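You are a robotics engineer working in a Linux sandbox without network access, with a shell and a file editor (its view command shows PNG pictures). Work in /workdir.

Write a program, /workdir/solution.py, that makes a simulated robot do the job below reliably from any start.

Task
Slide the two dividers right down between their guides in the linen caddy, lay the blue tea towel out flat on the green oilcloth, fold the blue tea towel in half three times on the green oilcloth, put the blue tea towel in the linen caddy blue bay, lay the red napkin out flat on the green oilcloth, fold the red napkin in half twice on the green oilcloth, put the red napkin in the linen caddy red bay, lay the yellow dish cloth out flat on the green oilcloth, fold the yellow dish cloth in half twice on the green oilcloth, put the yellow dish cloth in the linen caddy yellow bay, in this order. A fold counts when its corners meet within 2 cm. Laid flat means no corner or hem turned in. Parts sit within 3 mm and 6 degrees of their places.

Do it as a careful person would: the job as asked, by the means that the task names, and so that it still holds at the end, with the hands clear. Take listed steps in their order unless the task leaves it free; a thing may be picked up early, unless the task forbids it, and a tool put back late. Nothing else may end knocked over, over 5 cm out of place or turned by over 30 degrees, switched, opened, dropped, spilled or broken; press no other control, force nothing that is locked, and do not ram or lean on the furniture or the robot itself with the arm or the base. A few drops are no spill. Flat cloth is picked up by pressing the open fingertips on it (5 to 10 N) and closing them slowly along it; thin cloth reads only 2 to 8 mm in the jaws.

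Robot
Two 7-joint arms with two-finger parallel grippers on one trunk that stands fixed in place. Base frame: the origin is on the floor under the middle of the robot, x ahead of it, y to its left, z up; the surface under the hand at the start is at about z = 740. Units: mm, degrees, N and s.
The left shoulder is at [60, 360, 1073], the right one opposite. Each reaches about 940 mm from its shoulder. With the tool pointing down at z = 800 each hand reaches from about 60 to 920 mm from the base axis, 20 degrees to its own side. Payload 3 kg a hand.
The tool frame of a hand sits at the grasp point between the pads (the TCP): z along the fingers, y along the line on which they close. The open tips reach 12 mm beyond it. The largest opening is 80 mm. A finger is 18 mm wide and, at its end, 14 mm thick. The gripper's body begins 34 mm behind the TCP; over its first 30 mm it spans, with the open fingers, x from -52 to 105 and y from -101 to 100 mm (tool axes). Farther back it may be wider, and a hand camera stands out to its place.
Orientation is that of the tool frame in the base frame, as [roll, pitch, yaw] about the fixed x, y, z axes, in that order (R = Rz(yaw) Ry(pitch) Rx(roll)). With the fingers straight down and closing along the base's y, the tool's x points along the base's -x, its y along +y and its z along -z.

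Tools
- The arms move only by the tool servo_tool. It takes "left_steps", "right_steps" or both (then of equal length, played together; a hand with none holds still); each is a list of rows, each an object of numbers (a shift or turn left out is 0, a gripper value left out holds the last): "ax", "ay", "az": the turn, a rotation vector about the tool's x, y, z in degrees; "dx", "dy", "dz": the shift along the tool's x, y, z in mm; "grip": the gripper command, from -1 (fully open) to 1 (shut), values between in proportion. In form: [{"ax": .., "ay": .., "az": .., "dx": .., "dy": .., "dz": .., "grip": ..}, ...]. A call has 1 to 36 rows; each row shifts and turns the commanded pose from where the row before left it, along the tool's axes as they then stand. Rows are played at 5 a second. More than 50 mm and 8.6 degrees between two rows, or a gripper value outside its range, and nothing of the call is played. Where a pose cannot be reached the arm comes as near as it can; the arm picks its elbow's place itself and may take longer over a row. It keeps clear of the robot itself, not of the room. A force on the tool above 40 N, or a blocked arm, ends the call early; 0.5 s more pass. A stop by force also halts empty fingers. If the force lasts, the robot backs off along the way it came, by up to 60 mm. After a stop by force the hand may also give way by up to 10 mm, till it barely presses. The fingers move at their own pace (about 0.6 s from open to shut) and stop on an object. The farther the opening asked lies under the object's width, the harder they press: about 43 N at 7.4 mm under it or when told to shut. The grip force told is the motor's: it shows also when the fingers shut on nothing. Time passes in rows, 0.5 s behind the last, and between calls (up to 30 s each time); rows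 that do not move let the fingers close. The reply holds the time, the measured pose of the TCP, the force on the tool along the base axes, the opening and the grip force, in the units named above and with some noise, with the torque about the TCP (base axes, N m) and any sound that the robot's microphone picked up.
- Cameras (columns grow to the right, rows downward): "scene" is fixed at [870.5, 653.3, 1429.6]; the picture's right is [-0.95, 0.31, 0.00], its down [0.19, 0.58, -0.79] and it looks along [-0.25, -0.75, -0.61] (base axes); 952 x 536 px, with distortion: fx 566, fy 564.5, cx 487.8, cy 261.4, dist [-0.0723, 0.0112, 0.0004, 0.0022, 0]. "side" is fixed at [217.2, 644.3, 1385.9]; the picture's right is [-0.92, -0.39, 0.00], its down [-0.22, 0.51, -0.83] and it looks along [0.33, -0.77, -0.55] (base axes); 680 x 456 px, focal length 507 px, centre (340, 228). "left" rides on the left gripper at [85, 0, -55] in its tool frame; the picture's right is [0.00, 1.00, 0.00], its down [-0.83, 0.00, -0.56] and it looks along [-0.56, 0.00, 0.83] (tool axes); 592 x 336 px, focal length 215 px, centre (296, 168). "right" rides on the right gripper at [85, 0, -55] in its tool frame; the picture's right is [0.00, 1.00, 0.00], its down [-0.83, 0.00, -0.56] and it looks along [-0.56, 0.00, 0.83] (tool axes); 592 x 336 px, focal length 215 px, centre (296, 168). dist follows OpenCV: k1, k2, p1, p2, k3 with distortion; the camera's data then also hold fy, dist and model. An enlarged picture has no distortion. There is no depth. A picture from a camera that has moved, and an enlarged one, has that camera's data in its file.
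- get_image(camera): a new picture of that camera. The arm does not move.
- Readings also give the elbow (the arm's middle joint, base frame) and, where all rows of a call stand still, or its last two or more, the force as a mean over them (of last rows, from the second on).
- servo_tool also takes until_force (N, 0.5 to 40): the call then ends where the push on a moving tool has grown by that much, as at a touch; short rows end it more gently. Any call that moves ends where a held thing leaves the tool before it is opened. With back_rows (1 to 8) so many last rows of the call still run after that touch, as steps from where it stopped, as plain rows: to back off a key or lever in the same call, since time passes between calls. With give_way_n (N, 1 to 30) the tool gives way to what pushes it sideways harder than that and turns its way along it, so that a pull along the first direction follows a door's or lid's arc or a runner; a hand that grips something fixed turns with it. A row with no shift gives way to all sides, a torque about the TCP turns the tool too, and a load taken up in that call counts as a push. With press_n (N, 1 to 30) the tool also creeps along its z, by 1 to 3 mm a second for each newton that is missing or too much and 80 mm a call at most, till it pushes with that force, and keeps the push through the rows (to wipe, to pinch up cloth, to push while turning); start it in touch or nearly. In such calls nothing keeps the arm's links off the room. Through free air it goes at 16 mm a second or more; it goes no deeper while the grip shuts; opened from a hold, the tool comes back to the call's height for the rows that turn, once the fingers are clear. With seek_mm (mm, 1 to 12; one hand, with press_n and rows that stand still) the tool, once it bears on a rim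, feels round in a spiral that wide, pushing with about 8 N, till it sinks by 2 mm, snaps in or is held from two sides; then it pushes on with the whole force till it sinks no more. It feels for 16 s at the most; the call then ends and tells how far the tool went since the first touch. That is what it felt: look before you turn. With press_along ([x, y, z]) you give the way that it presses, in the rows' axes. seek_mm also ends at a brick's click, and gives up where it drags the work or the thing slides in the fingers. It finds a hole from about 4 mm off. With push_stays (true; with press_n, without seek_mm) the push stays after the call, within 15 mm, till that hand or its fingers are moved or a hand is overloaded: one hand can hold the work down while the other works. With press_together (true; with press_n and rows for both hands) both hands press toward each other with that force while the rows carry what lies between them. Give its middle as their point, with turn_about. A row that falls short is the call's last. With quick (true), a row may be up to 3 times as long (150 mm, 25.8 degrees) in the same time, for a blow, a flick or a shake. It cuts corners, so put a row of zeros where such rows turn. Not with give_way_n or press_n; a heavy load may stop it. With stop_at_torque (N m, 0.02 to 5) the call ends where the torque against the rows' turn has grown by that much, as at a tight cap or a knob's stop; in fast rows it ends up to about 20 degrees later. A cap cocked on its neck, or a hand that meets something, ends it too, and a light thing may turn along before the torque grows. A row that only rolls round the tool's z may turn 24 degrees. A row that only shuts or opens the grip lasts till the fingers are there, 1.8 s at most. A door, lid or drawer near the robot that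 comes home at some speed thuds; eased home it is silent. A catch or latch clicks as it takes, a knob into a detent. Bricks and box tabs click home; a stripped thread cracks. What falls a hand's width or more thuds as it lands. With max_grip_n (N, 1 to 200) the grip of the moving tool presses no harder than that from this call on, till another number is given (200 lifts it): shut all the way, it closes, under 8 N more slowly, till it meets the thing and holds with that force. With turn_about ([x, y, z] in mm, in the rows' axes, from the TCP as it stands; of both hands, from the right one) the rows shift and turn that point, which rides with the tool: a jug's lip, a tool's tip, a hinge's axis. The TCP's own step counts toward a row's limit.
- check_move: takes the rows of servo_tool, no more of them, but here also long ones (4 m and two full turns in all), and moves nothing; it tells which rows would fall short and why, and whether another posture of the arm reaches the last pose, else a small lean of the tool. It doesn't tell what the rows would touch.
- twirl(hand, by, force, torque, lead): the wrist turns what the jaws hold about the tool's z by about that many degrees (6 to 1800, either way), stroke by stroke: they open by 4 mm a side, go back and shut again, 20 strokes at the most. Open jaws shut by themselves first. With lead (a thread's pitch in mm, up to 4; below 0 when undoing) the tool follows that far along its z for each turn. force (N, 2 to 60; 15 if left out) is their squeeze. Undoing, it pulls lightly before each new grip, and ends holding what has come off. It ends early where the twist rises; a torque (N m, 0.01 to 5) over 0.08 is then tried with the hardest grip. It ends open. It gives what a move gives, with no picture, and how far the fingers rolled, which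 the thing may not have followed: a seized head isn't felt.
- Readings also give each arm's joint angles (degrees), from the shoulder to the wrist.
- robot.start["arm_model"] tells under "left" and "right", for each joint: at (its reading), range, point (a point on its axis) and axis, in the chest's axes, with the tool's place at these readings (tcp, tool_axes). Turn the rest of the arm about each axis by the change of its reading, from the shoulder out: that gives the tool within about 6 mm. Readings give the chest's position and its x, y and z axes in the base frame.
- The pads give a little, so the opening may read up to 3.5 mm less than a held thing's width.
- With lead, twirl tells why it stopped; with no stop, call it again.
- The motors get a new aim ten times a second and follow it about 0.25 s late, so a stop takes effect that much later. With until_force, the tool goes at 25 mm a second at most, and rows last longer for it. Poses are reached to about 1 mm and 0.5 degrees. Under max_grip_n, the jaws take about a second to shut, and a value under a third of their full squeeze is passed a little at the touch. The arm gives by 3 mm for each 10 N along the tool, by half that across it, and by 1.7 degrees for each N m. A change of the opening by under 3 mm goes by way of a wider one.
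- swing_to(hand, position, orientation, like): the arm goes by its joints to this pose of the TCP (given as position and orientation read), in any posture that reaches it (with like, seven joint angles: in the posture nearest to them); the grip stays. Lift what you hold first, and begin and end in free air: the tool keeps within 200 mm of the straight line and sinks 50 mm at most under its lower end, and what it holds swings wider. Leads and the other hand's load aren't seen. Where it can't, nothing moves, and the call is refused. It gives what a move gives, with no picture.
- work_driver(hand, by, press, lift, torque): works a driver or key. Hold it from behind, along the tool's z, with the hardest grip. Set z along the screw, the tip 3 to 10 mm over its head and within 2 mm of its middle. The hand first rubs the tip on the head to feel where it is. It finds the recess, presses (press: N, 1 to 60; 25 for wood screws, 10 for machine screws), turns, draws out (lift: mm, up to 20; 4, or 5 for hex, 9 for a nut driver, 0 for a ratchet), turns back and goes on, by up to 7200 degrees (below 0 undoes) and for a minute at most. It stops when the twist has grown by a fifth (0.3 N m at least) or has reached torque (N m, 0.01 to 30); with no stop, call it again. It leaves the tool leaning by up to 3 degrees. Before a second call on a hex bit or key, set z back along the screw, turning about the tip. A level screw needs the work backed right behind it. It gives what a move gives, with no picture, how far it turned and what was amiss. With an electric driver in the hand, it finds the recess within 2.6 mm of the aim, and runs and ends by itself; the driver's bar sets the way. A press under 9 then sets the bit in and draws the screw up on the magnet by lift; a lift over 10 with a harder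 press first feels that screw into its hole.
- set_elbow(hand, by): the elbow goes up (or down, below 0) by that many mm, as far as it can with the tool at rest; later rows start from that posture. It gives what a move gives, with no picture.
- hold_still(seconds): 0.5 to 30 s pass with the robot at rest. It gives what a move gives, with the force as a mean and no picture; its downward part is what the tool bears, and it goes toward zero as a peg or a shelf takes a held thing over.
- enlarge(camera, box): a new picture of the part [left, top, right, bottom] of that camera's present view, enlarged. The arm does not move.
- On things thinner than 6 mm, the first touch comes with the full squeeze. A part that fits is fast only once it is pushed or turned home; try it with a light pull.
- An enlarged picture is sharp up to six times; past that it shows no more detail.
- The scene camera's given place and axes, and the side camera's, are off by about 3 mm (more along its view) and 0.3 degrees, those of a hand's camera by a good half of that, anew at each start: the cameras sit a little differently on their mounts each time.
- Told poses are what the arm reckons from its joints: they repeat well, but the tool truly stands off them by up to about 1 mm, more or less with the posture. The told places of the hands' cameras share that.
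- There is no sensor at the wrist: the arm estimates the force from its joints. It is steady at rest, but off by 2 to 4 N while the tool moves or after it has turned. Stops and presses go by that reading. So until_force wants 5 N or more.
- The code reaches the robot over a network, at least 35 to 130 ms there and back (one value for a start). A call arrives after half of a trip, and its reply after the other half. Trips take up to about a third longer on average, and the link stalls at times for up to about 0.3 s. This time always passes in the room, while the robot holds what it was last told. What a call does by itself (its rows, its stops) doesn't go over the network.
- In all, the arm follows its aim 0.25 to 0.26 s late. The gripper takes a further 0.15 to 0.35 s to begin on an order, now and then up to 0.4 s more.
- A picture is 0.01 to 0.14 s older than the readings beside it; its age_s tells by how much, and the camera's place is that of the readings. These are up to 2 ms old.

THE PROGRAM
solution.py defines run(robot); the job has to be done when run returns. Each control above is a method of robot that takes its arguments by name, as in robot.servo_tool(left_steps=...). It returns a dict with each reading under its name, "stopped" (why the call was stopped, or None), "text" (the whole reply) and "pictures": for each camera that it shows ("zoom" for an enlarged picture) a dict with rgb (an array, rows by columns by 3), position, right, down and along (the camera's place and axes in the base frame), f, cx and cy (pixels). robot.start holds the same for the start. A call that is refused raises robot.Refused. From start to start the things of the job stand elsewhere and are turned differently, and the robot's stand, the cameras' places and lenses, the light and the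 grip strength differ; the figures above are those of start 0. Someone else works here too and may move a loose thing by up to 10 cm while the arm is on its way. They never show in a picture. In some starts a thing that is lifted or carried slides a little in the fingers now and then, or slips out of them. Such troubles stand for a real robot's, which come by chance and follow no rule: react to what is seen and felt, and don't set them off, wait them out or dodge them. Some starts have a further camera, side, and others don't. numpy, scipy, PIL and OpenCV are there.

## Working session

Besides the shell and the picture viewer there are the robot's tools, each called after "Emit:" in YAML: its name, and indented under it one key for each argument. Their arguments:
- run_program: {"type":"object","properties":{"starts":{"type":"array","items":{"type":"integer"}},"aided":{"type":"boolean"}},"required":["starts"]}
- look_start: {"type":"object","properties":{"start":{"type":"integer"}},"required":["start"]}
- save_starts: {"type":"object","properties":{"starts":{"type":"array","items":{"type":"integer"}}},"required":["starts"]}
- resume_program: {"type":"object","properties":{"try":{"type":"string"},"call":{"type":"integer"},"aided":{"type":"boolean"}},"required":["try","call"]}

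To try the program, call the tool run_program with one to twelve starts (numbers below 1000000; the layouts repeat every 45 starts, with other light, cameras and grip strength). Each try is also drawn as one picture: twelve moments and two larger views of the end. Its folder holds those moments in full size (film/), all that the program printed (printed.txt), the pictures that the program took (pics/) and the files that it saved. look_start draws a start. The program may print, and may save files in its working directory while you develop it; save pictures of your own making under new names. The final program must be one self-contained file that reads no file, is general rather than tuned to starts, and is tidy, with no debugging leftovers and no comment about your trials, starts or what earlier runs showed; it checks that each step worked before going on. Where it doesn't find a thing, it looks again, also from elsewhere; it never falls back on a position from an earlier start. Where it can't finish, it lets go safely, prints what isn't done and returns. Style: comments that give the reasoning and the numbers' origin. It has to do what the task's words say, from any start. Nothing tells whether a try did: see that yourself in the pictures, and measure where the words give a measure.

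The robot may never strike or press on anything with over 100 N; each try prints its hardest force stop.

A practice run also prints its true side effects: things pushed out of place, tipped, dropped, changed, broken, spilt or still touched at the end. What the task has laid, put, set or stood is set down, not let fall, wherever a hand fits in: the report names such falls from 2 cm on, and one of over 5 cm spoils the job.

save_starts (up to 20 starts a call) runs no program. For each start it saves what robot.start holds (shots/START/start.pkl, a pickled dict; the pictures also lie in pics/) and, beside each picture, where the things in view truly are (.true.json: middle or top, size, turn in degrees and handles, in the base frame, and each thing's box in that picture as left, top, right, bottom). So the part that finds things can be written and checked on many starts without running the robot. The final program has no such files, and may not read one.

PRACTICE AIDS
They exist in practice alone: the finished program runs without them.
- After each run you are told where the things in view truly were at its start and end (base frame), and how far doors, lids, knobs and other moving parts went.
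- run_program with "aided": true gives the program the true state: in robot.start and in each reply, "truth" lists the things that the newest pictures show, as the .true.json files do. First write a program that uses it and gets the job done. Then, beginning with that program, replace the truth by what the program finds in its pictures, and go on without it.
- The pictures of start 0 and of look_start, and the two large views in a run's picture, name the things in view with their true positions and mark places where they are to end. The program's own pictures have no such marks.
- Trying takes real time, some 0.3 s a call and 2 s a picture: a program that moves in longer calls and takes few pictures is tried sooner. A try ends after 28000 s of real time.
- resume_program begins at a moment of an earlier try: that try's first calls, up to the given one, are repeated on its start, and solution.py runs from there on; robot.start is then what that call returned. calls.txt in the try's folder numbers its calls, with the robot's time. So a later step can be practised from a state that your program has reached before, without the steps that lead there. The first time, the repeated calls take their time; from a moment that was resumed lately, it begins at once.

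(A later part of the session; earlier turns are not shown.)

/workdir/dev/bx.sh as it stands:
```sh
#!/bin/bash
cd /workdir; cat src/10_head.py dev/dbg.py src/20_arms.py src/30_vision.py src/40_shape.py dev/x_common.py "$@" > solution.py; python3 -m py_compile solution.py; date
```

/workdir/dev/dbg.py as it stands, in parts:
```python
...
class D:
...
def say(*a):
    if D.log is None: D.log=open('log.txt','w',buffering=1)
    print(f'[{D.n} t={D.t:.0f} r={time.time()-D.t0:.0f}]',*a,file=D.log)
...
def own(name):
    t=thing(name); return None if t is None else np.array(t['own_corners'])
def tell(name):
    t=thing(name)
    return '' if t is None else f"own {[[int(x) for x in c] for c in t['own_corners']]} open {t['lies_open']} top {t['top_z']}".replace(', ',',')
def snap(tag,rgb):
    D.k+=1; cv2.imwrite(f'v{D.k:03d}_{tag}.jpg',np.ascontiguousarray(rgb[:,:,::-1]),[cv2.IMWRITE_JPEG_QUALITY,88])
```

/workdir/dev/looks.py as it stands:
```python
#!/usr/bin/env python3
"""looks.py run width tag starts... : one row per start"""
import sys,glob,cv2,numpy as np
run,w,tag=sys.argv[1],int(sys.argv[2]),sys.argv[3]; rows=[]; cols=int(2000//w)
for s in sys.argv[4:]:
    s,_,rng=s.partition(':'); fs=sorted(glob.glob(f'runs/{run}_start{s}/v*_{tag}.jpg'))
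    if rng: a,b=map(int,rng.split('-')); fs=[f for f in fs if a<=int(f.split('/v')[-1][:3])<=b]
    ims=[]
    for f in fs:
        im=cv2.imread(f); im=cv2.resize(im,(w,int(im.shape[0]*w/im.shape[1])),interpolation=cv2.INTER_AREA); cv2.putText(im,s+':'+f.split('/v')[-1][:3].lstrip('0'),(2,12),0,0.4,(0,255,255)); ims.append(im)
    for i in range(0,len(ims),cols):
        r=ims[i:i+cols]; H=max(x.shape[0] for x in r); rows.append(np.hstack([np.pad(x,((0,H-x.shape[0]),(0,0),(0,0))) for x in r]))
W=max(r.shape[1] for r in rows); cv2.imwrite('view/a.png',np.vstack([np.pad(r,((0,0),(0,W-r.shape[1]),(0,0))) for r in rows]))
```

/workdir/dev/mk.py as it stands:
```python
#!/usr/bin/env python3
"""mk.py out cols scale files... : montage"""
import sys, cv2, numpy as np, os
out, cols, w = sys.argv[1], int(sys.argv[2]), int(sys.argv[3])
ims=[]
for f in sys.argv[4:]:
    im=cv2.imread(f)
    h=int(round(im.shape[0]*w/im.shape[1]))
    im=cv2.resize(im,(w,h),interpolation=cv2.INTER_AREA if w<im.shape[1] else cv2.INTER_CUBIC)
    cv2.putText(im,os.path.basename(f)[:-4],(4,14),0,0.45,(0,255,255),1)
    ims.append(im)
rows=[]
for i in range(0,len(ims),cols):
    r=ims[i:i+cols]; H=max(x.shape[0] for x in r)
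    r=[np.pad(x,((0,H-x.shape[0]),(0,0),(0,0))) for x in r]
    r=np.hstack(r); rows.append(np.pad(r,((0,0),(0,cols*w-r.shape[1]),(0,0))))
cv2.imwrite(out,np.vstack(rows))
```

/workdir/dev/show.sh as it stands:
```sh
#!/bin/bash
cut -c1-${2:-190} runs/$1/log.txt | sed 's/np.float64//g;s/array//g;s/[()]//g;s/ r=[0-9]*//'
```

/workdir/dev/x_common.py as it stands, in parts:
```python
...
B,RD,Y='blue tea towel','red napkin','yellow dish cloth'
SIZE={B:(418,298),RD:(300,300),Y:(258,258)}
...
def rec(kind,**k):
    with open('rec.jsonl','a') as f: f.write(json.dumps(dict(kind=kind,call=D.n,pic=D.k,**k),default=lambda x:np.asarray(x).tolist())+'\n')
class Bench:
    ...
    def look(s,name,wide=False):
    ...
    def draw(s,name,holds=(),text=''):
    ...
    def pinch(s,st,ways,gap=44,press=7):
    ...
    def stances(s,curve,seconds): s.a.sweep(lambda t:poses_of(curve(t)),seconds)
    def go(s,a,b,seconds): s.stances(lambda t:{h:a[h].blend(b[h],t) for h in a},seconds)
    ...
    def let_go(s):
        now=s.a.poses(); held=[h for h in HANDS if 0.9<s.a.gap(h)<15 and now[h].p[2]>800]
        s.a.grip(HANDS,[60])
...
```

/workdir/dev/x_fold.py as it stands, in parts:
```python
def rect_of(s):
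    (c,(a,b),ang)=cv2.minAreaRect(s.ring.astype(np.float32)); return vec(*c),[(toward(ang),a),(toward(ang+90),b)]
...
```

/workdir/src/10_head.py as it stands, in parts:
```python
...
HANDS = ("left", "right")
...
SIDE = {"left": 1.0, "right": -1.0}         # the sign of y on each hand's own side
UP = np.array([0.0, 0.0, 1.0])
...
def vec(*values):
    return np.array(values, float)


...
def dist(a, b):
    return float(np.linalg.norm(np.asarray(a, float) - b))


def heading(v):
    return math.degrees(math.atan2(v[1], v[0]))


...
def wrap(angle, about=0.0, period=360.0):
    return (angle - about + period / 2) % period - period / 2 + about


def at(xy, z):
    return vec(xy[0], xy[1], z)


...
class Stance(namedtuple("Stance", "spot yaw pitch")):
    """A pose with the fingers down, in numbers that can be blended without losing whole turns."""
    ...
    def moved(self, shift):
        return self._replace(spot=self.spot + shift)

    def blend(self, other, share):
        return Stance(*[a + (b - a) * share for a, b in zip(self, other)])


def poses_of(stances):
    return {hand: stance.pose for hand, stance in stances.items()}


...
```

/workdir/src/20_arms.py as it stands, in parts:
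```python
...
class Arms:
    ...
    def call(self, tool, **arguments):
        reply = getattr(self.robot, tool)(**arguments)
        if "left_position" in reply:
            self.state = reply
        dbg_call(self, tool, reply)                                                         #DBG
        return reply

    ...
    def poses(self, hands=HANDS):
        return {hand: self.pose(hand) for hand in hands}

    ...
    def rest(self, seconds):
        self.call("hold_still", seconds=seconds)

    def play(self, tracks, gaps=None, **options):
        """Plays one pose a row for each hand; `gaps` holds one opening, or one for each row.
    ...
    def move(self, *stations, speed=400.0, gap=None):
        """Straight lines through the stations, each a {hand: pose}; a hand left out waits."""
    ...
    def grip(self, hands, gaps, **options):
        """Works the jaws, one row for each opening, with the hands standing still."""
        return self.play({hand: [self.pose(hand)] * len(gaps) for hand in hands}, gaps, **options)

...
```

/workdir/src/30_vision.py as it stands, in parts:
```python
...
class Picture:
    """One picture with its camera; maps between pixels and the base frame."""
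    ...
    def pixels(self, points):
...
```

View /workdir/view/a.png

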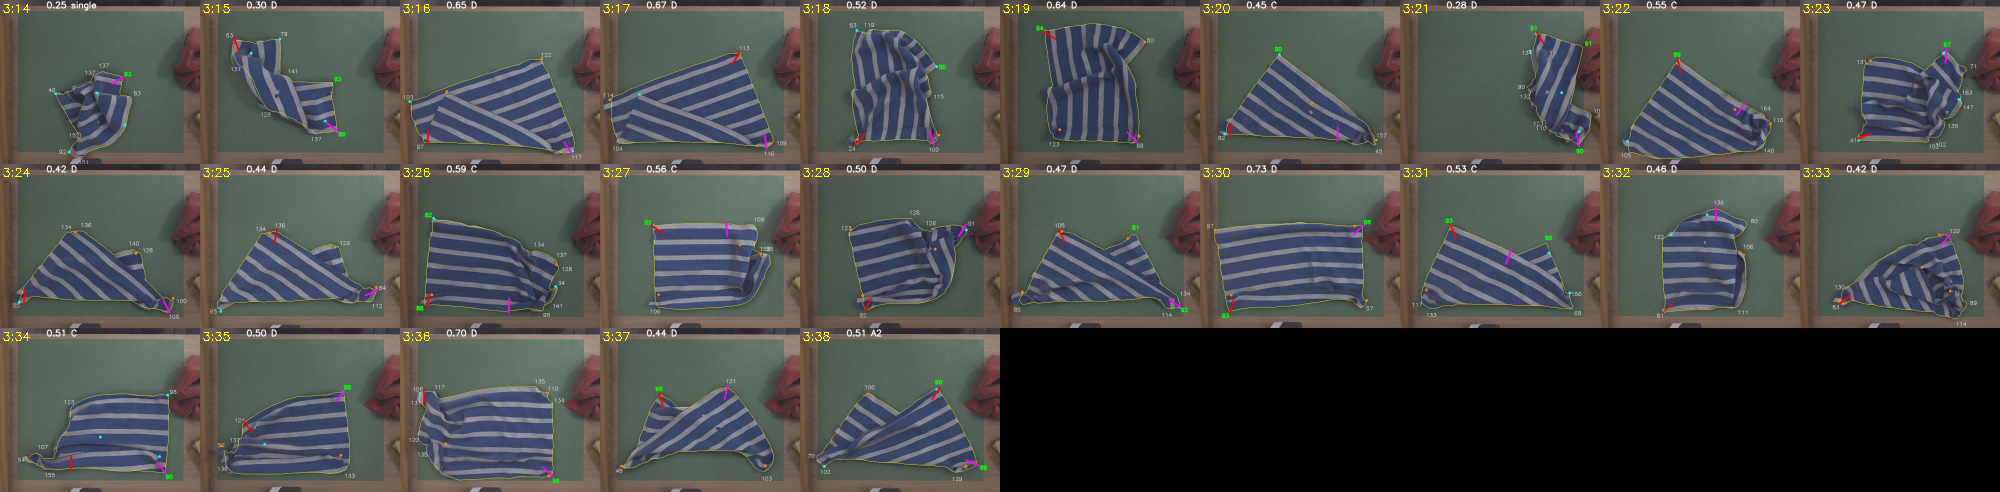

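```bash
cd /workdir; dev/show.sh 016_start3 170 | grep -v "^\[.*look" | sed -n '14,75p' | cut -c1-150 | sed 's/own.*//' | paste - - - | cut -c1-220; python3 dev/looks.py 016 250 look 5:14-60
```

```text
[56 t=77] pinch ['l z5.7>4.3 F8 g2.7']	[64 t=89] pair D 4.4 41	[68 t=96] pinch ['l z3.6>3.8 F8 g0.0', 'r z6.0>2.4 F7 g8.2']
[72 t=103] pinch ['l z3.9>3.8 F7 g2.0']	[75 t=109] taut 410 [2.0, 3.1] 	[82 t=119] pair D 1.9 4
[86 t=127] pinch ['l z5.3>2.0 F6 g2.7', 'r z3.5>3.4 F5 g2.7']	[89 t=132] taut 411 [2.7, 2.7] 	[96 t=141] pair D 1.5 74
[100 t=148] pinch ['l z2.3>2.5 F9 g3.1', 'r z1.4>1.4 F6 g2.0']	[103 t=154] taut 246 [2.7, 2.0] 	[109 t=166] elbow right [2.2, 19.0, 5.7, 85.1, 1.5, 98.7, 7.9]
[111 t=166] pair D 3.5 0	[115 t=174] pinch ['l z4.2>3.8 F8 g3.5', 'r z3.4>3.6 F4 g3.1']	[118 t=179] taut 206 [3.5, 3.1] 
[125 t=187] pair D 4.5 50	[129 t=195] pinch ['l z3.8>3.4 F7 g3.1', 'r z5.9>1.9 F8 g2.3']	[132 t=202] taut 411 [3.5, 2.3] 
[139 t=211] pair C 5.4 3	[143 t=218] pinch ['l z6.0>4.7 F8 g3.1', 'r z3.0>2.8 F7 g7.4']	[146 t=225] STOP servo_tool stopped in row 6 right hand: the held thing left the tool; the commanded pose is now the measured one [3
[146 t=225] taut 371 [2.3, 0.0] 	[153 t=234] pair D 4.7 70	[157 t=243] pinch ['l z4.4>4.2 F8 g3.9', 'r z1.9>1.9 F5 g2.7']
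[160 t=251] taut 390 [3.9, 2.7] 	[166 t=262] elbow left [18.8, 28.7, 4.1, 70.4, 6.7, 102.1, 22.7]	[168 t=262] pair C 6.4 34
[172 t=271] pinch ['l z5.3>3.8 F6 g2.7', 'r z3.4>1.5 F4 g2.0']	[175 t=277] taut 212 [2.7, 2.3] 	[181 t=290] elbow right [2.4, 19.1, 5.7, 84.7, 1.3, 99.1, 8.0]
[183 t=290] pair D 3.7 -45	[187 t=297] pinch ['l z2.3>2.0 F6 g2.7', 'r z1.7>1.5 F10 g3.5']	[190 t=305] taut 410 [2.7, 3.5] 
[197 t=315] pair D 2.4 4	[201 t=323] pinch ['l z3.6>3.1 F7 g3.5', 'r z3.5>3.7 F6 g3.1']	[204 t=328] taut 411 [3.5, 3.1] 
[211 t=337] pair D 4.4 31	[215 t=345] pinch ['l z3.1>3.0 F8 g3.1', 'r z4.6>1.1 F8 g2.7']	[218 t=351] taut 344 [3.1, 2.7] 
[225 t=361] pair C 5.4 4	[229 t=368] pinch ['l z5.4>4.8 F7 g8.6', 'r z2.9>2.6 F6 g7.0']	[232 t=374] taut 236 [2.3, 3.1] 
[239 t=384] pair C 5.5 -2	[243 t=392] pinch ['l z2.3>1.9 F8 g4.3', 'r z1.7>1.2 F6 g2.3']	[246 t=397] taut 192 [2.7, 2.0] 
[255 t=407] pair D 3.3 -39	[259 t=415] pinch ['l z4.0>2.7 F6 g2.0', 'r z5.6>3.2 F7 g2.7']	[262 t=422] taut 411 [2.0, 2.7] 
[269 t=431] pair D 3.1 32	[273 t=438] pinch ['l z4.3>4.1 F7 g2.3', 'r z1.7>1.3 F5 g3.1']	[276 t=444] taut 358 [2.0, 3.1] 
[283 t=454] pair D 4.9 -32	[287 t=461] pinch ['l z4.9>2.5 F7 g3.1', 'r z4.5>3.4 F6 g2.7']	[290 t=466] taut 412 [3.1, 2.7] 
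[297 t=476] pair C 7.0 24	[301 t=484] pinch ['l z3.4>3.3 F6 g2.7', 'r z3.5>1.4 F8 g2.0']	[304 t=489] taut 172 [2.7, 2.0] 
[310 t=502] elbow right [2.5, 18.9, 5.5, 85.1, 1.2, 98.9, 8.1]	[312 t=502] pair D 3.3 -63	[316 t=510] pinch ['l z5.7>3.9 F10 g3.9', 'r z2.6>1.3 F10 g2.7']
[319 t=517] taut 318 [3.9, 3.1] 	[326 t=527] pair D 3.6 -32	
```

View /workdir/view/a.png

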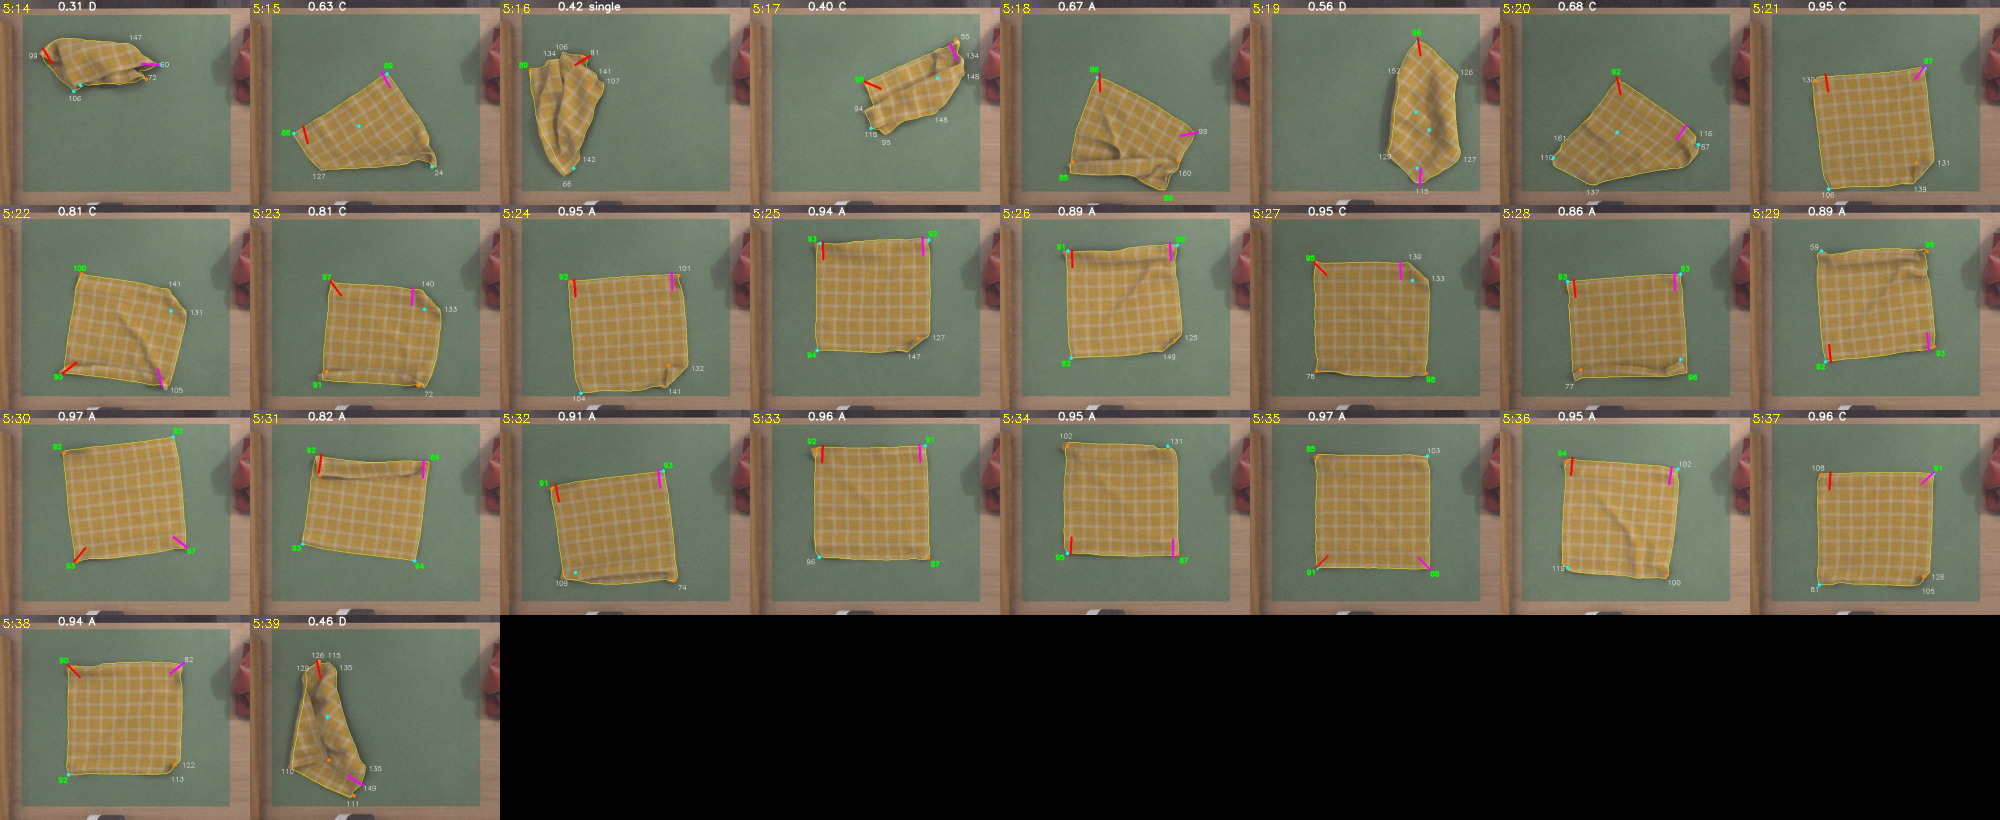

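```bash
cd /workdir; for k in 0 3 9 1 4 10 2 5 11; do echo "== $k: $(grep -c 'taut' runs/016_start$k/log.txt) taut; left-tool $(grep -c 'left the tool' runs/016_start$k/log.txt); $(grep -E 'TROUBLE' runs/016_start$k/log.txt | sed 's/.*TROUBLE//' | cut -c1-70| sed 's/row [0-9]*/row/' | sort | uniq -c | tr '\n' ';' | tr -s ' ')"; done; dev/show.sh 016_start5 260 | sed -n '14,52p' | sed 's/; the commanded.*//' | cut -c1-170
```

```text
== 0: 2 taut; left-tool 0; 
== 3: 23 taut; left-tool 1;  1 stopped in row (left hand): the arm was blocked (arm near the other;
== 9: 2 taut; left-tool 0;  1 stopped in row (right hand): the arm was blocked (forearm on somet;
== 1: 40 taut; left-tool 2; 
== 4: 9 taut; left-tool 0;  1 stopped in row (left hand): the arm was blocked (arm near the other; 1 stopped in row (left hand): the arm was blocked (forearm on the oth;
== 10: 23 taut; left-tool 0;  2 stopped in row (left hand): the force on the tool passed its limit ; 1 the arms would meet;
== 2: 34 taut; left-tool 3;  1 stopped in row (left hand): the arm was blocked (arm near the other; 2 stopped in row (right hand): the force on the tool passed its limit; 1 stopped in row (right hand): the held thing left the tool; the comm; 1 the arms would meet;
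== 5: 24 taut; left-tool 2;  1 stopped in row (right hand): the arm was blocked (forearm on someth; 1 the arms would meet;
== 11: 33 taut; left-tool 0;  1 MISS; 7 stopped in row (right hand): the force on the tool passed its limit;
[56 t=80] pinch ['l z5.9>6.4 F6 g3.7']
[64 t=92] look 14 share 0.31 own [[496,-255,741],[482,-240,744],[436,-61,744],[469,-92,757]] open 0.33 top 779.0
[64 t=92] pair D 1.6 4
[68 t=100] pinch ['l z5.6>3.6 F8 g8.5', 'r z3.1>3.1 F10 g1.9']
[71 t=107] taut 288 [8.9, 1.9] own [[323,-310,976],[306,-175,977],[328,-10,1055],[325,-124,871]] open 0.15 top 1068.0
[77 t=118] elbow right [2.5, 8.2, 0.6, 99.9, 1.0, 94.6, 2.7]
[79 t=118] look 15 share 0.63 own [[591,-322,742],[574,-176,743],[666,-12,742],[457,-113,744]] open 0.65 top 766.0
[79 t=118] pair C 4.8 -33
[83 t=125] pinch ['l z2.9>3.1 F8 g9.2', 'r z6.5>2.1 F7 g0.7']
[87 t=132] pinch ['r z5.6>2.4 F10 g2.6']
[90 t=137] STOP servo_tool stopped in row 3 left hand: the held thing left the tool
[90 t=137] taut 252 [0.0, 2.6] own [[334,-269,1037],[358,-238,870],[310,-349,755],[218,-340,877]] open 0.14 top 1066.0
[97 t=146] look 16 share 0.42 own [[669,-255,741],[487,-221,753],[417,-236,752],[448,-352,748]] open 0.44 top 773.0
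[102 t=155] pinch ['r z3.6>3.4 F10 g3.7']
[109 t=174] elbow right [1.2, 8.6, 2.1, 99.6, 0.8, 94.8, 3.0]
[111 t=174] look 17 share 0.40 own [[579,-149,743],[466,0,741],[379,41,755],[478,-161,751]] open 0.42 top 776.0
[111 t=174] pair C 5.5 -23
[115 t=183] pinch ['l z3.6>2.5 F9 g3.7', 'r z1.7>1.7 F4 g2.2']
[118 t=189] taut 221 [3.7, 2.2] own [[321,-195,836],[292,-48,958],[319,-17,1048],[322,-259,1072]] open 0.16 top 1076.0
[125 t=198] look 18 share 0.67 own [[465,-202,741],[589,13,756],[651,-20,753],[655,-257,761]] open 0.68 top 770.0
[125 t=198] pair A 12.2 30
[129 t=206] pinch ['l z2.8>2.6 F6 g1.9', 'r z2.8>1.9 F7 g8.9']
[132 t=212] STOP servo_tool stopped in row 3 right hand: the held thing left the tool
[132 t=212] taut 233 [1.9, 0.0] own [[636,97,832],[721,-30,1024],[650,-85,811],[672,-29,741]] open 0.24 top 1024.0
[140 t=222] look 19 share 0.56 own [[543,-48,741],[383,-44,741],[583,-19,741],[669,-45,741]] open 0.58 top 772.0
[140 t=222] pair D 2.6 89
[144 t=229] pinch ['l z3.6>3.5 F6 g3.0', 'r z3.1>1.9 F7 g2.2']
[147 t=236] taut 309 [3.0, 2.2] own [[278,-138,902],[321,-303,1029],[390,-142,929],[320,14,1009]] open 0.44 top 1044.0
[153 t=251] elbow right [0.5, 8.3, 3.0, 100.0, 0.5, 94.5, 3.9]
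[155 t=251] look 20 share 0.68 own [[471,-155,747],[646,-301,741],[588,-158,741],[616,25,741]] open 0.69 top 763.0
[155 t=251] pair C 5.7 35
[159 t=260] pinch ['l z2.6>2.3 F6 g3.0', 'r z2.8>1.7 F6 g1.9']
[162 t=265] taut 173 [2.6, 1.9] own [[319,-232,1075],[327,-262,847],[307,-27,831],[290,-42,1060]] open 0.15 top 1075.0
[169 t=276] look 21 share 0.95 own [[716,-244,741],[473,-272,752],[444,-28,741],[657,-47,762]] open 0.95 top 762.0
[169 t=276] pair C 6.2 -5
[173 t=284] pinch ['l z4.2>2.5 F8 g2.2', 'r z4.2>1.9 F6 g7.4']
[176 t=289] taut 214 [2.2, 1.9] own [[324,-248,817],[316,-272,1051],[320,-42,1052],[348,-14,848]] open 0.15 top 1064.0
[183 t=299] look 22 share 0.81 own [[445,-237,750],[655,-268,765],[684,-47,775],[529,-37,741]] open 0.83 top 775.0
[183 t=299] pair C 6.6 7
```

```bash
cd /workdir; cat runs/016_start5/printed.txt | head; sed -n '70,100p' runs/016_start5/calls.txt | cut -c1-150
```

```text
70 103.9 s servo_tool
71 106.8 s servo_tool
72 108.2 s servo_tool
73 111.4 s servo_tool
74 112.8 s servo_tool
75 113.7 s servo_tool
76 116.1 s servo_tool
77 117.8 s swing_to
78 117.9 s enlarge
79 118.0 s enlarge
80 120.2 s servo_tool
81 121.2 s servo_tool
82 122.2 s servo_tool
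83 125.3 s servo_tool
84 127.1 s servo_tool
85 127.9 s servo_tool
86 128.9 s servo_tool
87 131.5 s servo_tool
88 132.9 s servo_tool
89 135.5 s servo_tool
90 137.1 s servo_tool
91 138.3 s servo_tool
92 141.5 s servo_tool
93 143.4 s servo_tool
94 144.2 s servo_tool
95 146.4 s servo_tool
96 146.5 s enlarge
97 146.7 s enlarge
98 148.4 s servo_tool
99 149.9 s servo_tool
100 150.9 s servo_tool
```

```bash
cd /workdir; for k in 0 3 9 1 4 10 2 5 11; do echo "== $k $(python3 -c "
import json
print([json.loads(l)['O'] for l in open('runs/016_start$k/rec.jsonl') if 'step' in l[:20]][0])")"; grep -E "STOP|SHORT" runs/016_start$k/log.txt | grep -v "left the tool" | sed 's/ r=[0-9]*//;s/STOP servo_tool stopped in//;s/; the comm[^[]*//;s/\.[0-9]//g;s/, /,/g;s/the force on the tool passed its limit/FORCE/;s/the arm was blocked//' | cut -c1-210 | awk '!s[substr($0,15,60)]++' | head -4; done
```

```text
== 0 [571.0, -90.0]
[30 t=43]  row 3 (right hand): it sank and bears again,or is held from two sides[598,287,1137] [6,12,-0,89,2,100,6] [719,-441,805] [-6,40,0,100,-9,38,-88]
[76 t=121] SHORT time_s: 121
== 3 [571.0, -90.0]
[30 t=41]  row 3 (right hand): it sank and bears again,or is held from two sides[597,289,1135] [2,12,3,89,2,100,6] [718,-443,799] [-8,41,2,99,-5,38,-92]
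[405 t=665]  row 10 (right hand): [721,112,754] [23,53,-3,86,4,40,-5] [536,6,754] [31,39,6,113,-8,27,-15]
[406 t=666]  row 2 (left hand):  (arm near the other arm)[720,112,757] [23,52,-3,86,4,40,-5] [535,6,755] [31,39,6,113,-8,27,-15]
[408 t=668]  row 1 (left hand):  (arm near the other arm)[721,110,814] [23,46,-3,88,3,44,-5] [534,8,811] [29,32,7,115,-7,31,-15]
== 9 [471.0, -90.0]
[37 t=67]  row 3 (right hand): it sank and bears again,or is held from two sides[498,290,1136] [8,-5,-0,112,2,95,7] [450,-443,801] [-9,12,-4,154,-24,12,-80]
[79 t=137]  row 10 (right hand):  (forearm on something outside)[321,34,1176] [18,-29,26,129,13,76,7] [276,-205,1173] [38,-55,-2,148,-1,85,-91]
== 1 [521.0, -40.0]
[65 t=114]  row 4 (right hand): [321,93,1107] [24,-34,18,144,11,69,10] [320,-188,1105] [29,-45,3,153,2,72,-55]
[399 t=657]  row 5 (left hand): FORCE at 40 N (the readings are from after the  [654,109,752] [21,44,1,102,-2,32,-79] [648,-241,756] [10,40,3,110,-40,35,-55]
[443 t=734]  row 6 (right hand): [321,103,1106] [26,-35,16,145,10,69,-93] [321,-199,1104] [26,-46,4,154,3,72,-91]
== 4 [521.0, -140.0]
[150 t=252]  row 1 (left hand):  (arm near the other arm)[651,-34,754] [28,54,6,83,-7,42,22] [446,-77,754] [24,28,8,138,-16,13,38]
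[189 t=314]  row 2 (left hand):  (forearm on the other arm)[482,-130,753] [29,47,20,101,-26,35,-5] [469,-266,753] [23,23,-6,148,19,7,-114]
[191 t=316]  row 1 (left hand):  (arm near the other arm)[482,-130,753] [29,47,20,101,-26,34,-5] [469,-266,754] [23,23,-6,148,19,7,-114]
== 10 [571.0, -90.0]
[23 t=29]  row 3 (right hand): it sank and bears again,or is held from two sides[597,290,1135] [3,12,3,90,2,100,6] [721,-448,800] [-2,41,-4,99,-9,37,-87]
[55 t=82]  row 2 (left hand): FORCE at 40 N (the readings are from after the  [485,395,764] [-3,21,-1,148,1,9,-38] [599,-408,1136] [3,12,-8,90,-0,100,-5]
== 2 [571.0, -90.0]
[219 t=374]  row 7 (left hand): FORCE at 40 N (the readings are from after the  [711,40,753] [24,56,1,78,-2,44,37] [589,-100,755] [22,38,3,116,-5,25,-26]
[289 t=488]  row 2 (right hand): FORCE at 40 N (the readings are from after the [525,-10,772] [15,39,21,114,-26,31,-76] [765,-173,772] [10,55,5,78,-6,46,-49]
[500 t=833]  row 10 (right hand): FORCE at 40 N (the readings are from after th [693,67,758] [19,51,6,88,-7,39,12] [706,-225,752] [10,46,1,98,-1,34,78]
[598 t=1004]  row 2 (left hand):  (arm near the other arm)[665,101,759] [12,46,11,99,-14,35,-68] [472,29,758] [30,36,11,120,-16,24,-4]
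== 5 [521.0, -140.0]
[23 t=31]  row 3 (right hand): it sank and bears again,or is held from two sides[549,239,1135] [13,5,-1,100,4,97,11] [671,-494,804] [-8,35,-3,110,-4,32,-97]
[458 t=731]  row 3 (right hand):  (forearm on something outside)[321,-7,999] [34,-11,20,142,5,48,25] [320,-292,999] [42,-58,-26,173,-36,63,-92]
== 11 [571.0, -90.0]
[44 t=58]  row 3 (right hand): it sank and bears again,or is held from two sides[598,290,1137] [3,12,3,89,1,100,6] [551,-445,781] [-18,25,7,136,-7,19,-95]
[366 t=562]  row 2 (right hand): FORCE at 40 N (the readings are from after the [728,-12,770] [22,64,10,62,-11,54,-12] [761,-203,771] [-2,55,18,82,-22,45,-46]
[382 t=580]  row 4 (right hand): FORCE at 40 N (the readings are from after the [721,-15,757] [24,64,7,64,-7,51,9] [768,-182,771] [-3,58,23,78,-26,48,-77]
[534 t=822]  row 7 (right hand): FORCE at 40 N (the readings are from after the [700,43,755] [23,54,4,83,-4,42,23] [691,-265,753] [5,49,7,90,-24,56,-31]
```

```bash
cd /workdir; python3 dev/looks.py 016 250 look 1:10-26 10:14-22
```

```text
(no output)
```

View /workdir/view/a.png

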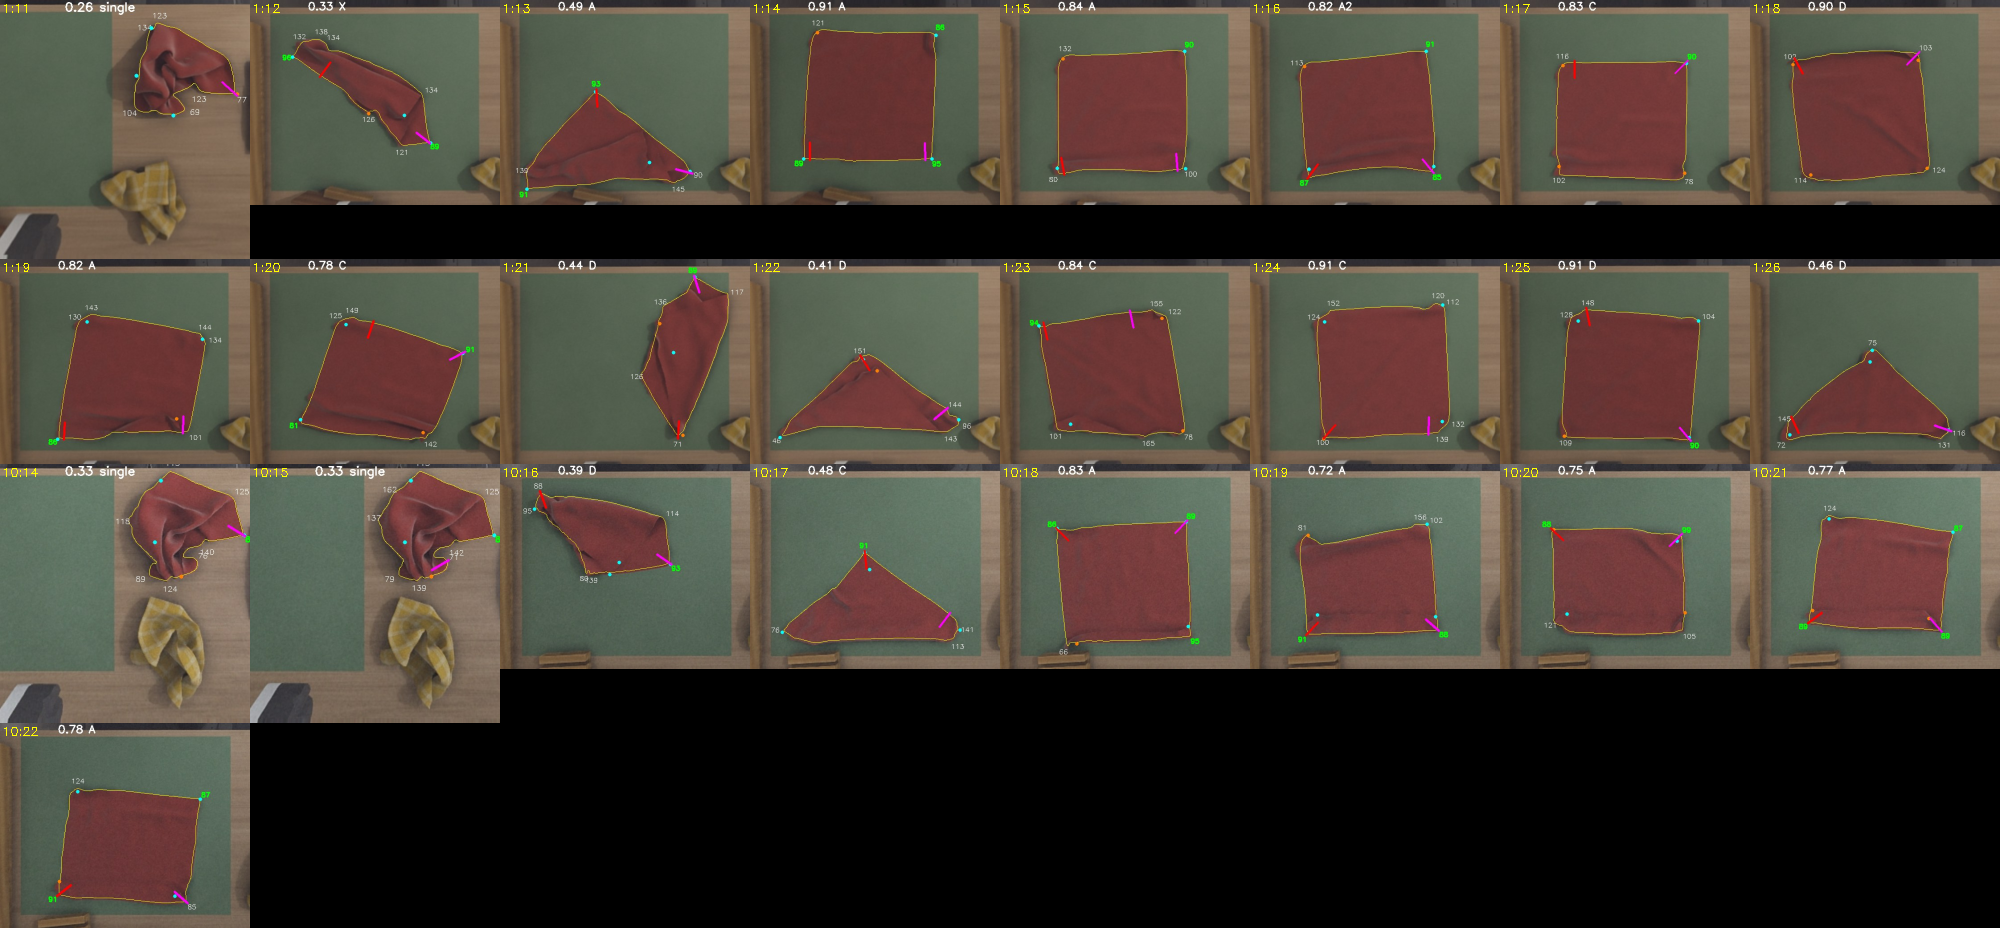

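```bash
cd /workdir; grep -E "look 1[45] " runs/016_start1/log.txt | cut -c1-150; cat > dev/e11.py <<'E'
def tips(s,tag,hands=HANDS):
    for h in hands:
        snap(tag,s.a.call('enlarge',camera=h,box=[146,120,446,290])['pictures']['zoom']['rgb'])
def scene(s,tag,c,r=230):
    if not hasattr(s,'cam'): s.cam=Picture(s.a.call('get_image',camera='scene')['pictures']['scene'],False)
    u=s.cam.pixels([c+vec(x,y,z)*r for x in (-.5,.5) for y in (-1,1) for z in (-.8,.8)]); lo=np.clip(u.min(0),0,(900,500)); hi=np.clip(u.max(0),2,(952,536))
    snap(tag,s.a.call('enlarge',camera='scene',box=[int(x) for x in (*lo,*hi)])['pictures']['zoom']['rgb'])
def trial(s,name,edge,mode,inset,shake):
    L,W=SIZE[name]; s.look(name); c,sides=rect_of(s); (u,a),(v,b)=sorted(sides,key=lambda x:-abs(x[0][0])); u=u*np.sign(u[0])*edge; v=v*np.sign(v[1])
    st={}; ways={}
    for h in HANDS:
        ideal=c+u*a/2+SIDE[h]*v*b/2; k=s.ring[np.argmax((s.ring-c)@(u+SIDE[h]*v))]; e=s.ring[np.abs((s.ring-c)@v-SIDE[h]*(b/2-25))<6]; e=((e-c)@u).max(); f=s.ring[np.abs((s.ring-c)@u-(e-25))<6]; f=((f-c)@v*SIDE[h]).max()
        k=c+u*e+SIDE[h]*v*f
        if mode=='across': d=-u; p=k-u*inset-SIDE[h]*v*11; yaw=heading(-SIDE[h]*v)
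        if mode=='along': d=-SIDE[h]*v; p=k-u*11+d*inset; yaw=wrap(heading(u),0,180)
        st[h]=Stance(at(p,754),yaw,0); ways[h]=d
    s.draw(name,st.items(),mode); st=s.pinch(st,ways); tips(s,'t')
    w=dist(st['left'].spot,st['right'].spot); up={h:x.moved(UP*100) for h,x in st.items()}; s.go(st,up,0.8); O=s.O; top=752+W+10
    def station(x,z,w): return {h:Stance(vec(x,O[1]-5+SIDE[h]*w/2,z),-SIDE[h]*90 if mode=='across' else 0,0) for h in HANDS}
    hg=station(O[0]+20,top,w-4); s.go(up,hg,1.8); most=b+15
    far={h:x.moved(vec(0,SIDE[h]*(most-w)/2,0)) for h,x in hg.items()}; n=max(2,int((most-w)/16))
    s.a.play({h:[hg[h].blend(far[h],(i+1)/n).pose for i in range(n)] for h in HANDS},until_force=5)
    now=s.a.poses(); w=dist(now['left'].p,now['right'].p)-6; s.a.move(poses_of(station(O[0]+20,top+30,w)),speed=100); mid=vec(O[0]+20,O[1],top-130)
    def rel(t): scene(s,'s',mid); say(t,round(w),(own(name)-vec(O[0]+20,O[1],top+30)).round().astype(int).tolist())
    rel('hang')
    for kind in shake:
        rows={'swing':[(70,0),(-70,0),(70,0),(-70,0),(70,0),(0,0)],'slow':[(70,0),(70,0),(-70,0),(-70,0),(70,0),(70,0),(-70,0),(-70,0),(0,0)],'jerk':[(0,60),(0,-20),(0,60),(0,-20),(0,60),(0,0)]}[kind]
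        s.a.play({h:[station(O[0]+20+x,top+30+z,w)[h].pose for x,z in rows] for h in HANDS}); rel(kind+' now'); s.a.rest(1.5); rel(kind)
    x0=O[0]+175; hg=station(x0,top,w); s.go(station(O[0]+20,top+30,w),hg,1.2); x1=O[0]-W/2-5; low=4
    s.stances(lambda t:station(x0+(x1-x0)*t,np.interp(t,(0,0.2,0.9,1),(top,top-45,752+low+3,752+low)),w),3.0); tips(s,'t'); say('laid',tell(name))
    s.a.grip(HANDS,[10,20,30,44]); tips(s,'t'); say('open',tell(name))
    s.a.move(poses_of(station(x1,800,w)),speed=200); tips(s,'t')
def main(s):
    name=[B,RD,Y][D.start%3]
    for args in [(1,'across',16,['swing','jerk']),(1,'across',8,['slow']),(1,'along',25,['swing']),(1,'along',12,['jerk'])]:
        try: trial(s,name,*args)
        except Trouble as e: say('TROUBLE',e); s.let_go()
    s.look(name); s.draw(name)
E
dev/bx.sh dev/x_fold.py dev/e11.py; cat dev/fake.py | head -40
```

```text
[89 t=149 r=213] look 14 share 0.91 own [[370,97,746],[648,88,741],[648,-200,743],[364,-169,749]] open 0.95 top 756.0
[104 t=172 r=247] look 15 share 0.84 own [[406,94,741],[670,96,745],[669,-192,741],[423,-179,749]] open 0.88 top 759.0
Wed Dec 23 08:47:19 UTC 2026
"""Smoke test of solution.py against a fake robot that moves as told and returns stored pictures."""
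import sys,os,pickle,json,glob,numpy as np
from scipy.spatial.transform import Rotation as Ro
sys.path.insert(0,'/workdir'); os.makedirs(f'/tmp/fk_start{sys.argv[1]}',exist_ok=True); os.chdir(f'/tmp/fk_start{sys.argv[1]}')
class Robot:
    class Refused(Exception): pass
    def __init__(s,n,looks):
        s.start=pickle.load(open(f'/workdir/shots/{n}/start.pkl','rb')); s.st={k:v for k,v in s.start.items() if k!='pictures'}
        s.truth=json.load(open(f'/workdir/shots/{n}/pics/000_scene.true.json'))['things']; s.start['truth']=s.truth; s.looks=looks; s.k=0
    def reply(s):
        s.st['time_s']+=2; return dict(s.st,stopped=None,truth=s.truth,text='')
    def servo_tool(s,**k):
        for h in ('left','right'):
            for r in k.get(h+'_steps',[]):
                R=Ro.from_euler('xyz',s.st[h+'_orientation'],degrees=True); d=np.array([r.get('dx',0),r.get('dy',0),r['dz']]); t=np.array([r.get('ax',0),r.get('ay',0),r.get('az',0)])
                m=3 if k.get('quick') else 1; assert np.linalg.norm(d)<=50*m and np.linalg.norm(t)<=8.6*m,(d,t); assert not(k.get('quick') and k.get('press_n'))
                s.st[h+'_position']=list(s.st[h+'_position']+R.apply(d)); s.st[h+'_orientation']=list((R*Ro.from_rotvec(t,degrees=True)).as_euler('xyz',degrees=True))
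                if 'grip' in r: assert -1<=r['grip']<=1; s.st[h+'_finger_gap']=max(2,40*(1-r['grip']))
        return s.reply()
    def swing_to(s,**k): return s.reply()
    def hold_still(s,**k): return s.reply()
    def get_image(s,camera): return dict(pictures={camera:s.start['pictures'][camera]},truth=s.truth)
    def enlarge(s,camera,box):
        d=pickle.load(open(s.looks[(s.k//2)%len(s.looks)],'rb')); s.k+=1
        return dict(pictures={'zoom':d['pics'][camera=='right']},truth=s.truth)
import solution
n=int(sys.argv[1]); solution.run(Robot(n,sorted(glob.glob(f'/workdir/runs/008_start{n}/look*.pkl')) or sorted(glob.glob('/workdir/runs/008_start0/look*.pkl'))))
print(''.join(l[:170].rstrip()+'\n' for l in open('log.txt').readlines()[-int(sys.argv[2]):]))
```

Emit:
resume_program:
  try: "016_start1"
  call: 89
  aided: true

```text
start 1: the program ran to its end; ended at 263 s after 90 calls; force stops 0; side effects: none; picture: runs/017_start1/film.png
truly, at the start (base frame, mm): divider middle [740.0, -96.0, 769.0], turned 77.0 degrees; divider middle [789.0, -107.0, 769.0], turned 77.0 degrees; blue tea towel middle [516.0, -36.0, 760.0], its own corners [[488.0, -154.0, 744.0], [455.0, -51.0, 741.0], [514.0, 72.0, 741.0], [659.0, -30.0, 743.0]], 26% lying open; green oilcloth top [521.0, -40.0, 740.0], turned 90.0 degrees; linen caddy blue bay top [426.0, -395.0, 746.0], turned 90.0 degrees; red napkin middle [456.0, 312.0, 760.0], its own corners [[453.0, 243.0, 741.0], [533.0, 317.0, 744.0], [490.0, 445.0, 748.0], [357.0, 273.0, 741.0]], 29% lying open; linen caddy red bay top [764.0, -395.0, 746.0], turned 90.0 degrees; yellow dish cloth middle [699.0, 274.0, 757.0], its own corners [[795.0, 269.0, 749.0], [732.0, 305.0, 741.0], [692.0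, 256.0, 784.0], [683.0, 178.0, 741.0]], 24% lying open; linen caddy yellow bay top [586.0, -395.0, 746.0], turned 90.0 degrees; linen caddy middle [604.0, -395.0, 762.0], turned -90.0 degrees; green baguette pizza middle [516.0, 511.0, 761.0], turned 88.0 degrees; divider stand middle [765.0, -102.0, 750.0], turned 77.0 degrees; serving board middle [516.0, 545.0, 746.0], turned 90.0 degrees; red baguette pizza middle [516.0, 579.0, 761.0], turned 93.0 degrees
truly, at the end (base frame, mm): divider middle [743.0, -92.0, 769.0], turned 77.0 degrees; divider middle [673.0, -399.0, 789.0], turned 88.0 degrees; blue tea towel middle [432.0, -383.0, 784.0], its own corners [[404.0, -439.0, 747.0], [386.0, -351.0, 747.0], [426.0, -406.0, 747.0], [484.0, -388.0, 751.0]], 15% lying open; green oilcloth top [521.0, -40.0, 740.0], turned 90.0 degrees; linen caddy blue bay top [430.0, -391.0, 746.0], turned 90.0 degrees; red napkin middle [575.0, -48.0, 746.0], its own corners [[449.0, 101.0, 750.0], [647.0, 78.0, 746.0], [687.0, -196.0, 748.0], [443.0, -172.0, 750.0]], 75% lying open; linen caddy red bay top [768.0, -389.0, 746.0], turned 90.0 degrees; yellow dish cloth middle [699.0, 274.0, 757.0], its own corners [[795.0, 269.0, 749.0], [732.0, 305.0, 741.0], [692.0, 256.0, 784.0], [683.0, 178.0, 741.0]], 24% lying open; linen caddy yellow bay top [590.0, -390.0, 746.0], turned 90.0 degrees; linen caddy middle [608.0, -390.0, 762.0], turned -90.0 degrees; divider stand middle [765.0, -101.0, 750.0], turned 77.0 degrees
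truly, parts that move: pizza box inner wall turns from 90 (shut) to 0 (open) degrees: -0 at the start, -0 to -0 on the way, -0 at the end; pizza box wall top turns from 90 (shut) to 0 (open) degrees: -0 at the start, -0 to -0 on the way, -0 at the end; pizza box front wall turns from 90 (shut) to 0 (open) degrees: -0 at the start, -0 to -0 on the way, -0 at the end; pizza box right front ear turns from 90 (shut) to 0 (open) degrees: -0 at the start, -0 to -0 on the way, -0 at the end
```

```bash
cd /workdir; dev/show.sh 017_start1 200; cd runs/017_start1; python3 ../../dev/mk.py ../../view/a.png 8 250 $(ls v*_t.jpg); python3 ../../dev/mk.py ../../view/b.png 7 285 $(ls v*_s.jpg v*_look.jpg | sort)
```

```text
[2 t=0] look 1 share 0.91 own [[370,97,746],[648,88,741],[648,-200,743],[364,-169,749]] open 0.95 top 756.0
[6 t=158] pinch ['l z2.4>1.6 F8 g2.3', 'r z2.7>2.3 F7 g2.9']
[14 t=165] hang 271 [[-7, 145, -275], [0, 139, -13], [-1, -154, -10], [-8, -124, -273]]
[16 t=167] swing now 271 [[18, 145, -277], [-1, 140, -13], [-1, -152, -9], [19, -136, -264]]
[18 t=169] swing 271 [[-4, 143, -279], [0, 139, -13], [0, -152, -9], [-2, -135, -270]]
[20 t=172] jerk now 271 [[-7, 145, -277], [-1, 139, -12], [-1, -152, -9], [4, -133, -270]]
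[22 t=174] jerk 271 [[-6, 145, -277], [-1, 139, -12], [-1, -152, -9], [4, -133, -271]]
[26 t=182] laid own [[624,100,751],[366,99,746],[366,-192,747],[611,-182,741]] open 0.89 top 760.0
[29 t=188] open own [[622,102,750],[352,96,754],[384,-193,753],[616,-176,741]] open 0.92 top 755.0
[35 t=194] elbow right [1.6, 10.7, 11.5, 97.2, 3.1, 94.6, 13.1]
[37 t=194] look 15 share 0.91 own [[622,102,750],[352,96,754],[361,-195,754],[616,-176,741]] open 0.94 top 755.0
[41 t=202] pinch ['l z4.3>1.7 F6 g2.2', 'r z2.3>2.1 F7 g10.9']
[48 t=208] hang 272 [[0, 133, -1], [-16, 132, -265], [-19, -158, -272], [0, -138, -8]]
[50 t=211] slow now 272 [[0, 132, 0], [-1, 134, -268], [19, -159, -276], [2, -138, -7]]
[52 t=213] slow 272 [[0, 133, -1], [-10, 132, -266], [-1, -160, -276], [1, -138, -7]]
[56 t=220] laid own [[365,92,756],[594,100,741],[604,-196,741],[366,-179,751]] open 0.84 top 759.0
[59 t=233] open own [[363,101,751],[594,99,741],[603,-196,741],[348,-179,752]] open 0.89 top 755.0
[65 t=239] elbow left [17.2, 14.9, 2.3, 91.1, 6.9, 95.8, 18.8]
[66 t=241] elbow right [-2.9, 10.9, 16.2, 97.2, 2.7, 94.5, 13.5]
[68 t=241] look 27 share 0.87 own [[347,96,751],[594,99,741],[603,-196,741],[347,-179,750]] open 0.9 top 755.0
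[72 t=247] pinch ['l z1.9>1.9 F8 g2.3', 'r z2.6>2.8 F8 g2.9']
[75 t=249] TROUBLE the arms would meet
[79 t=252] look 30 share 0.84 own [[403,111,750],[643,88,741],[644,-196,741],[390,-163,750]] open 0.87 top 764.0
[83 t=258] pinch ['l z1.7>1.9 F6 g3.6', 'r z3.0>2.8 F6 g2.9']
[86 t=259] TROUBLE the arms would meet
[90 t=262] look 33 share 0.72 own [[449,101,750],[647,78,746],[687,-196,748],[443,-172,750]] open 0.75 top 777.0
```

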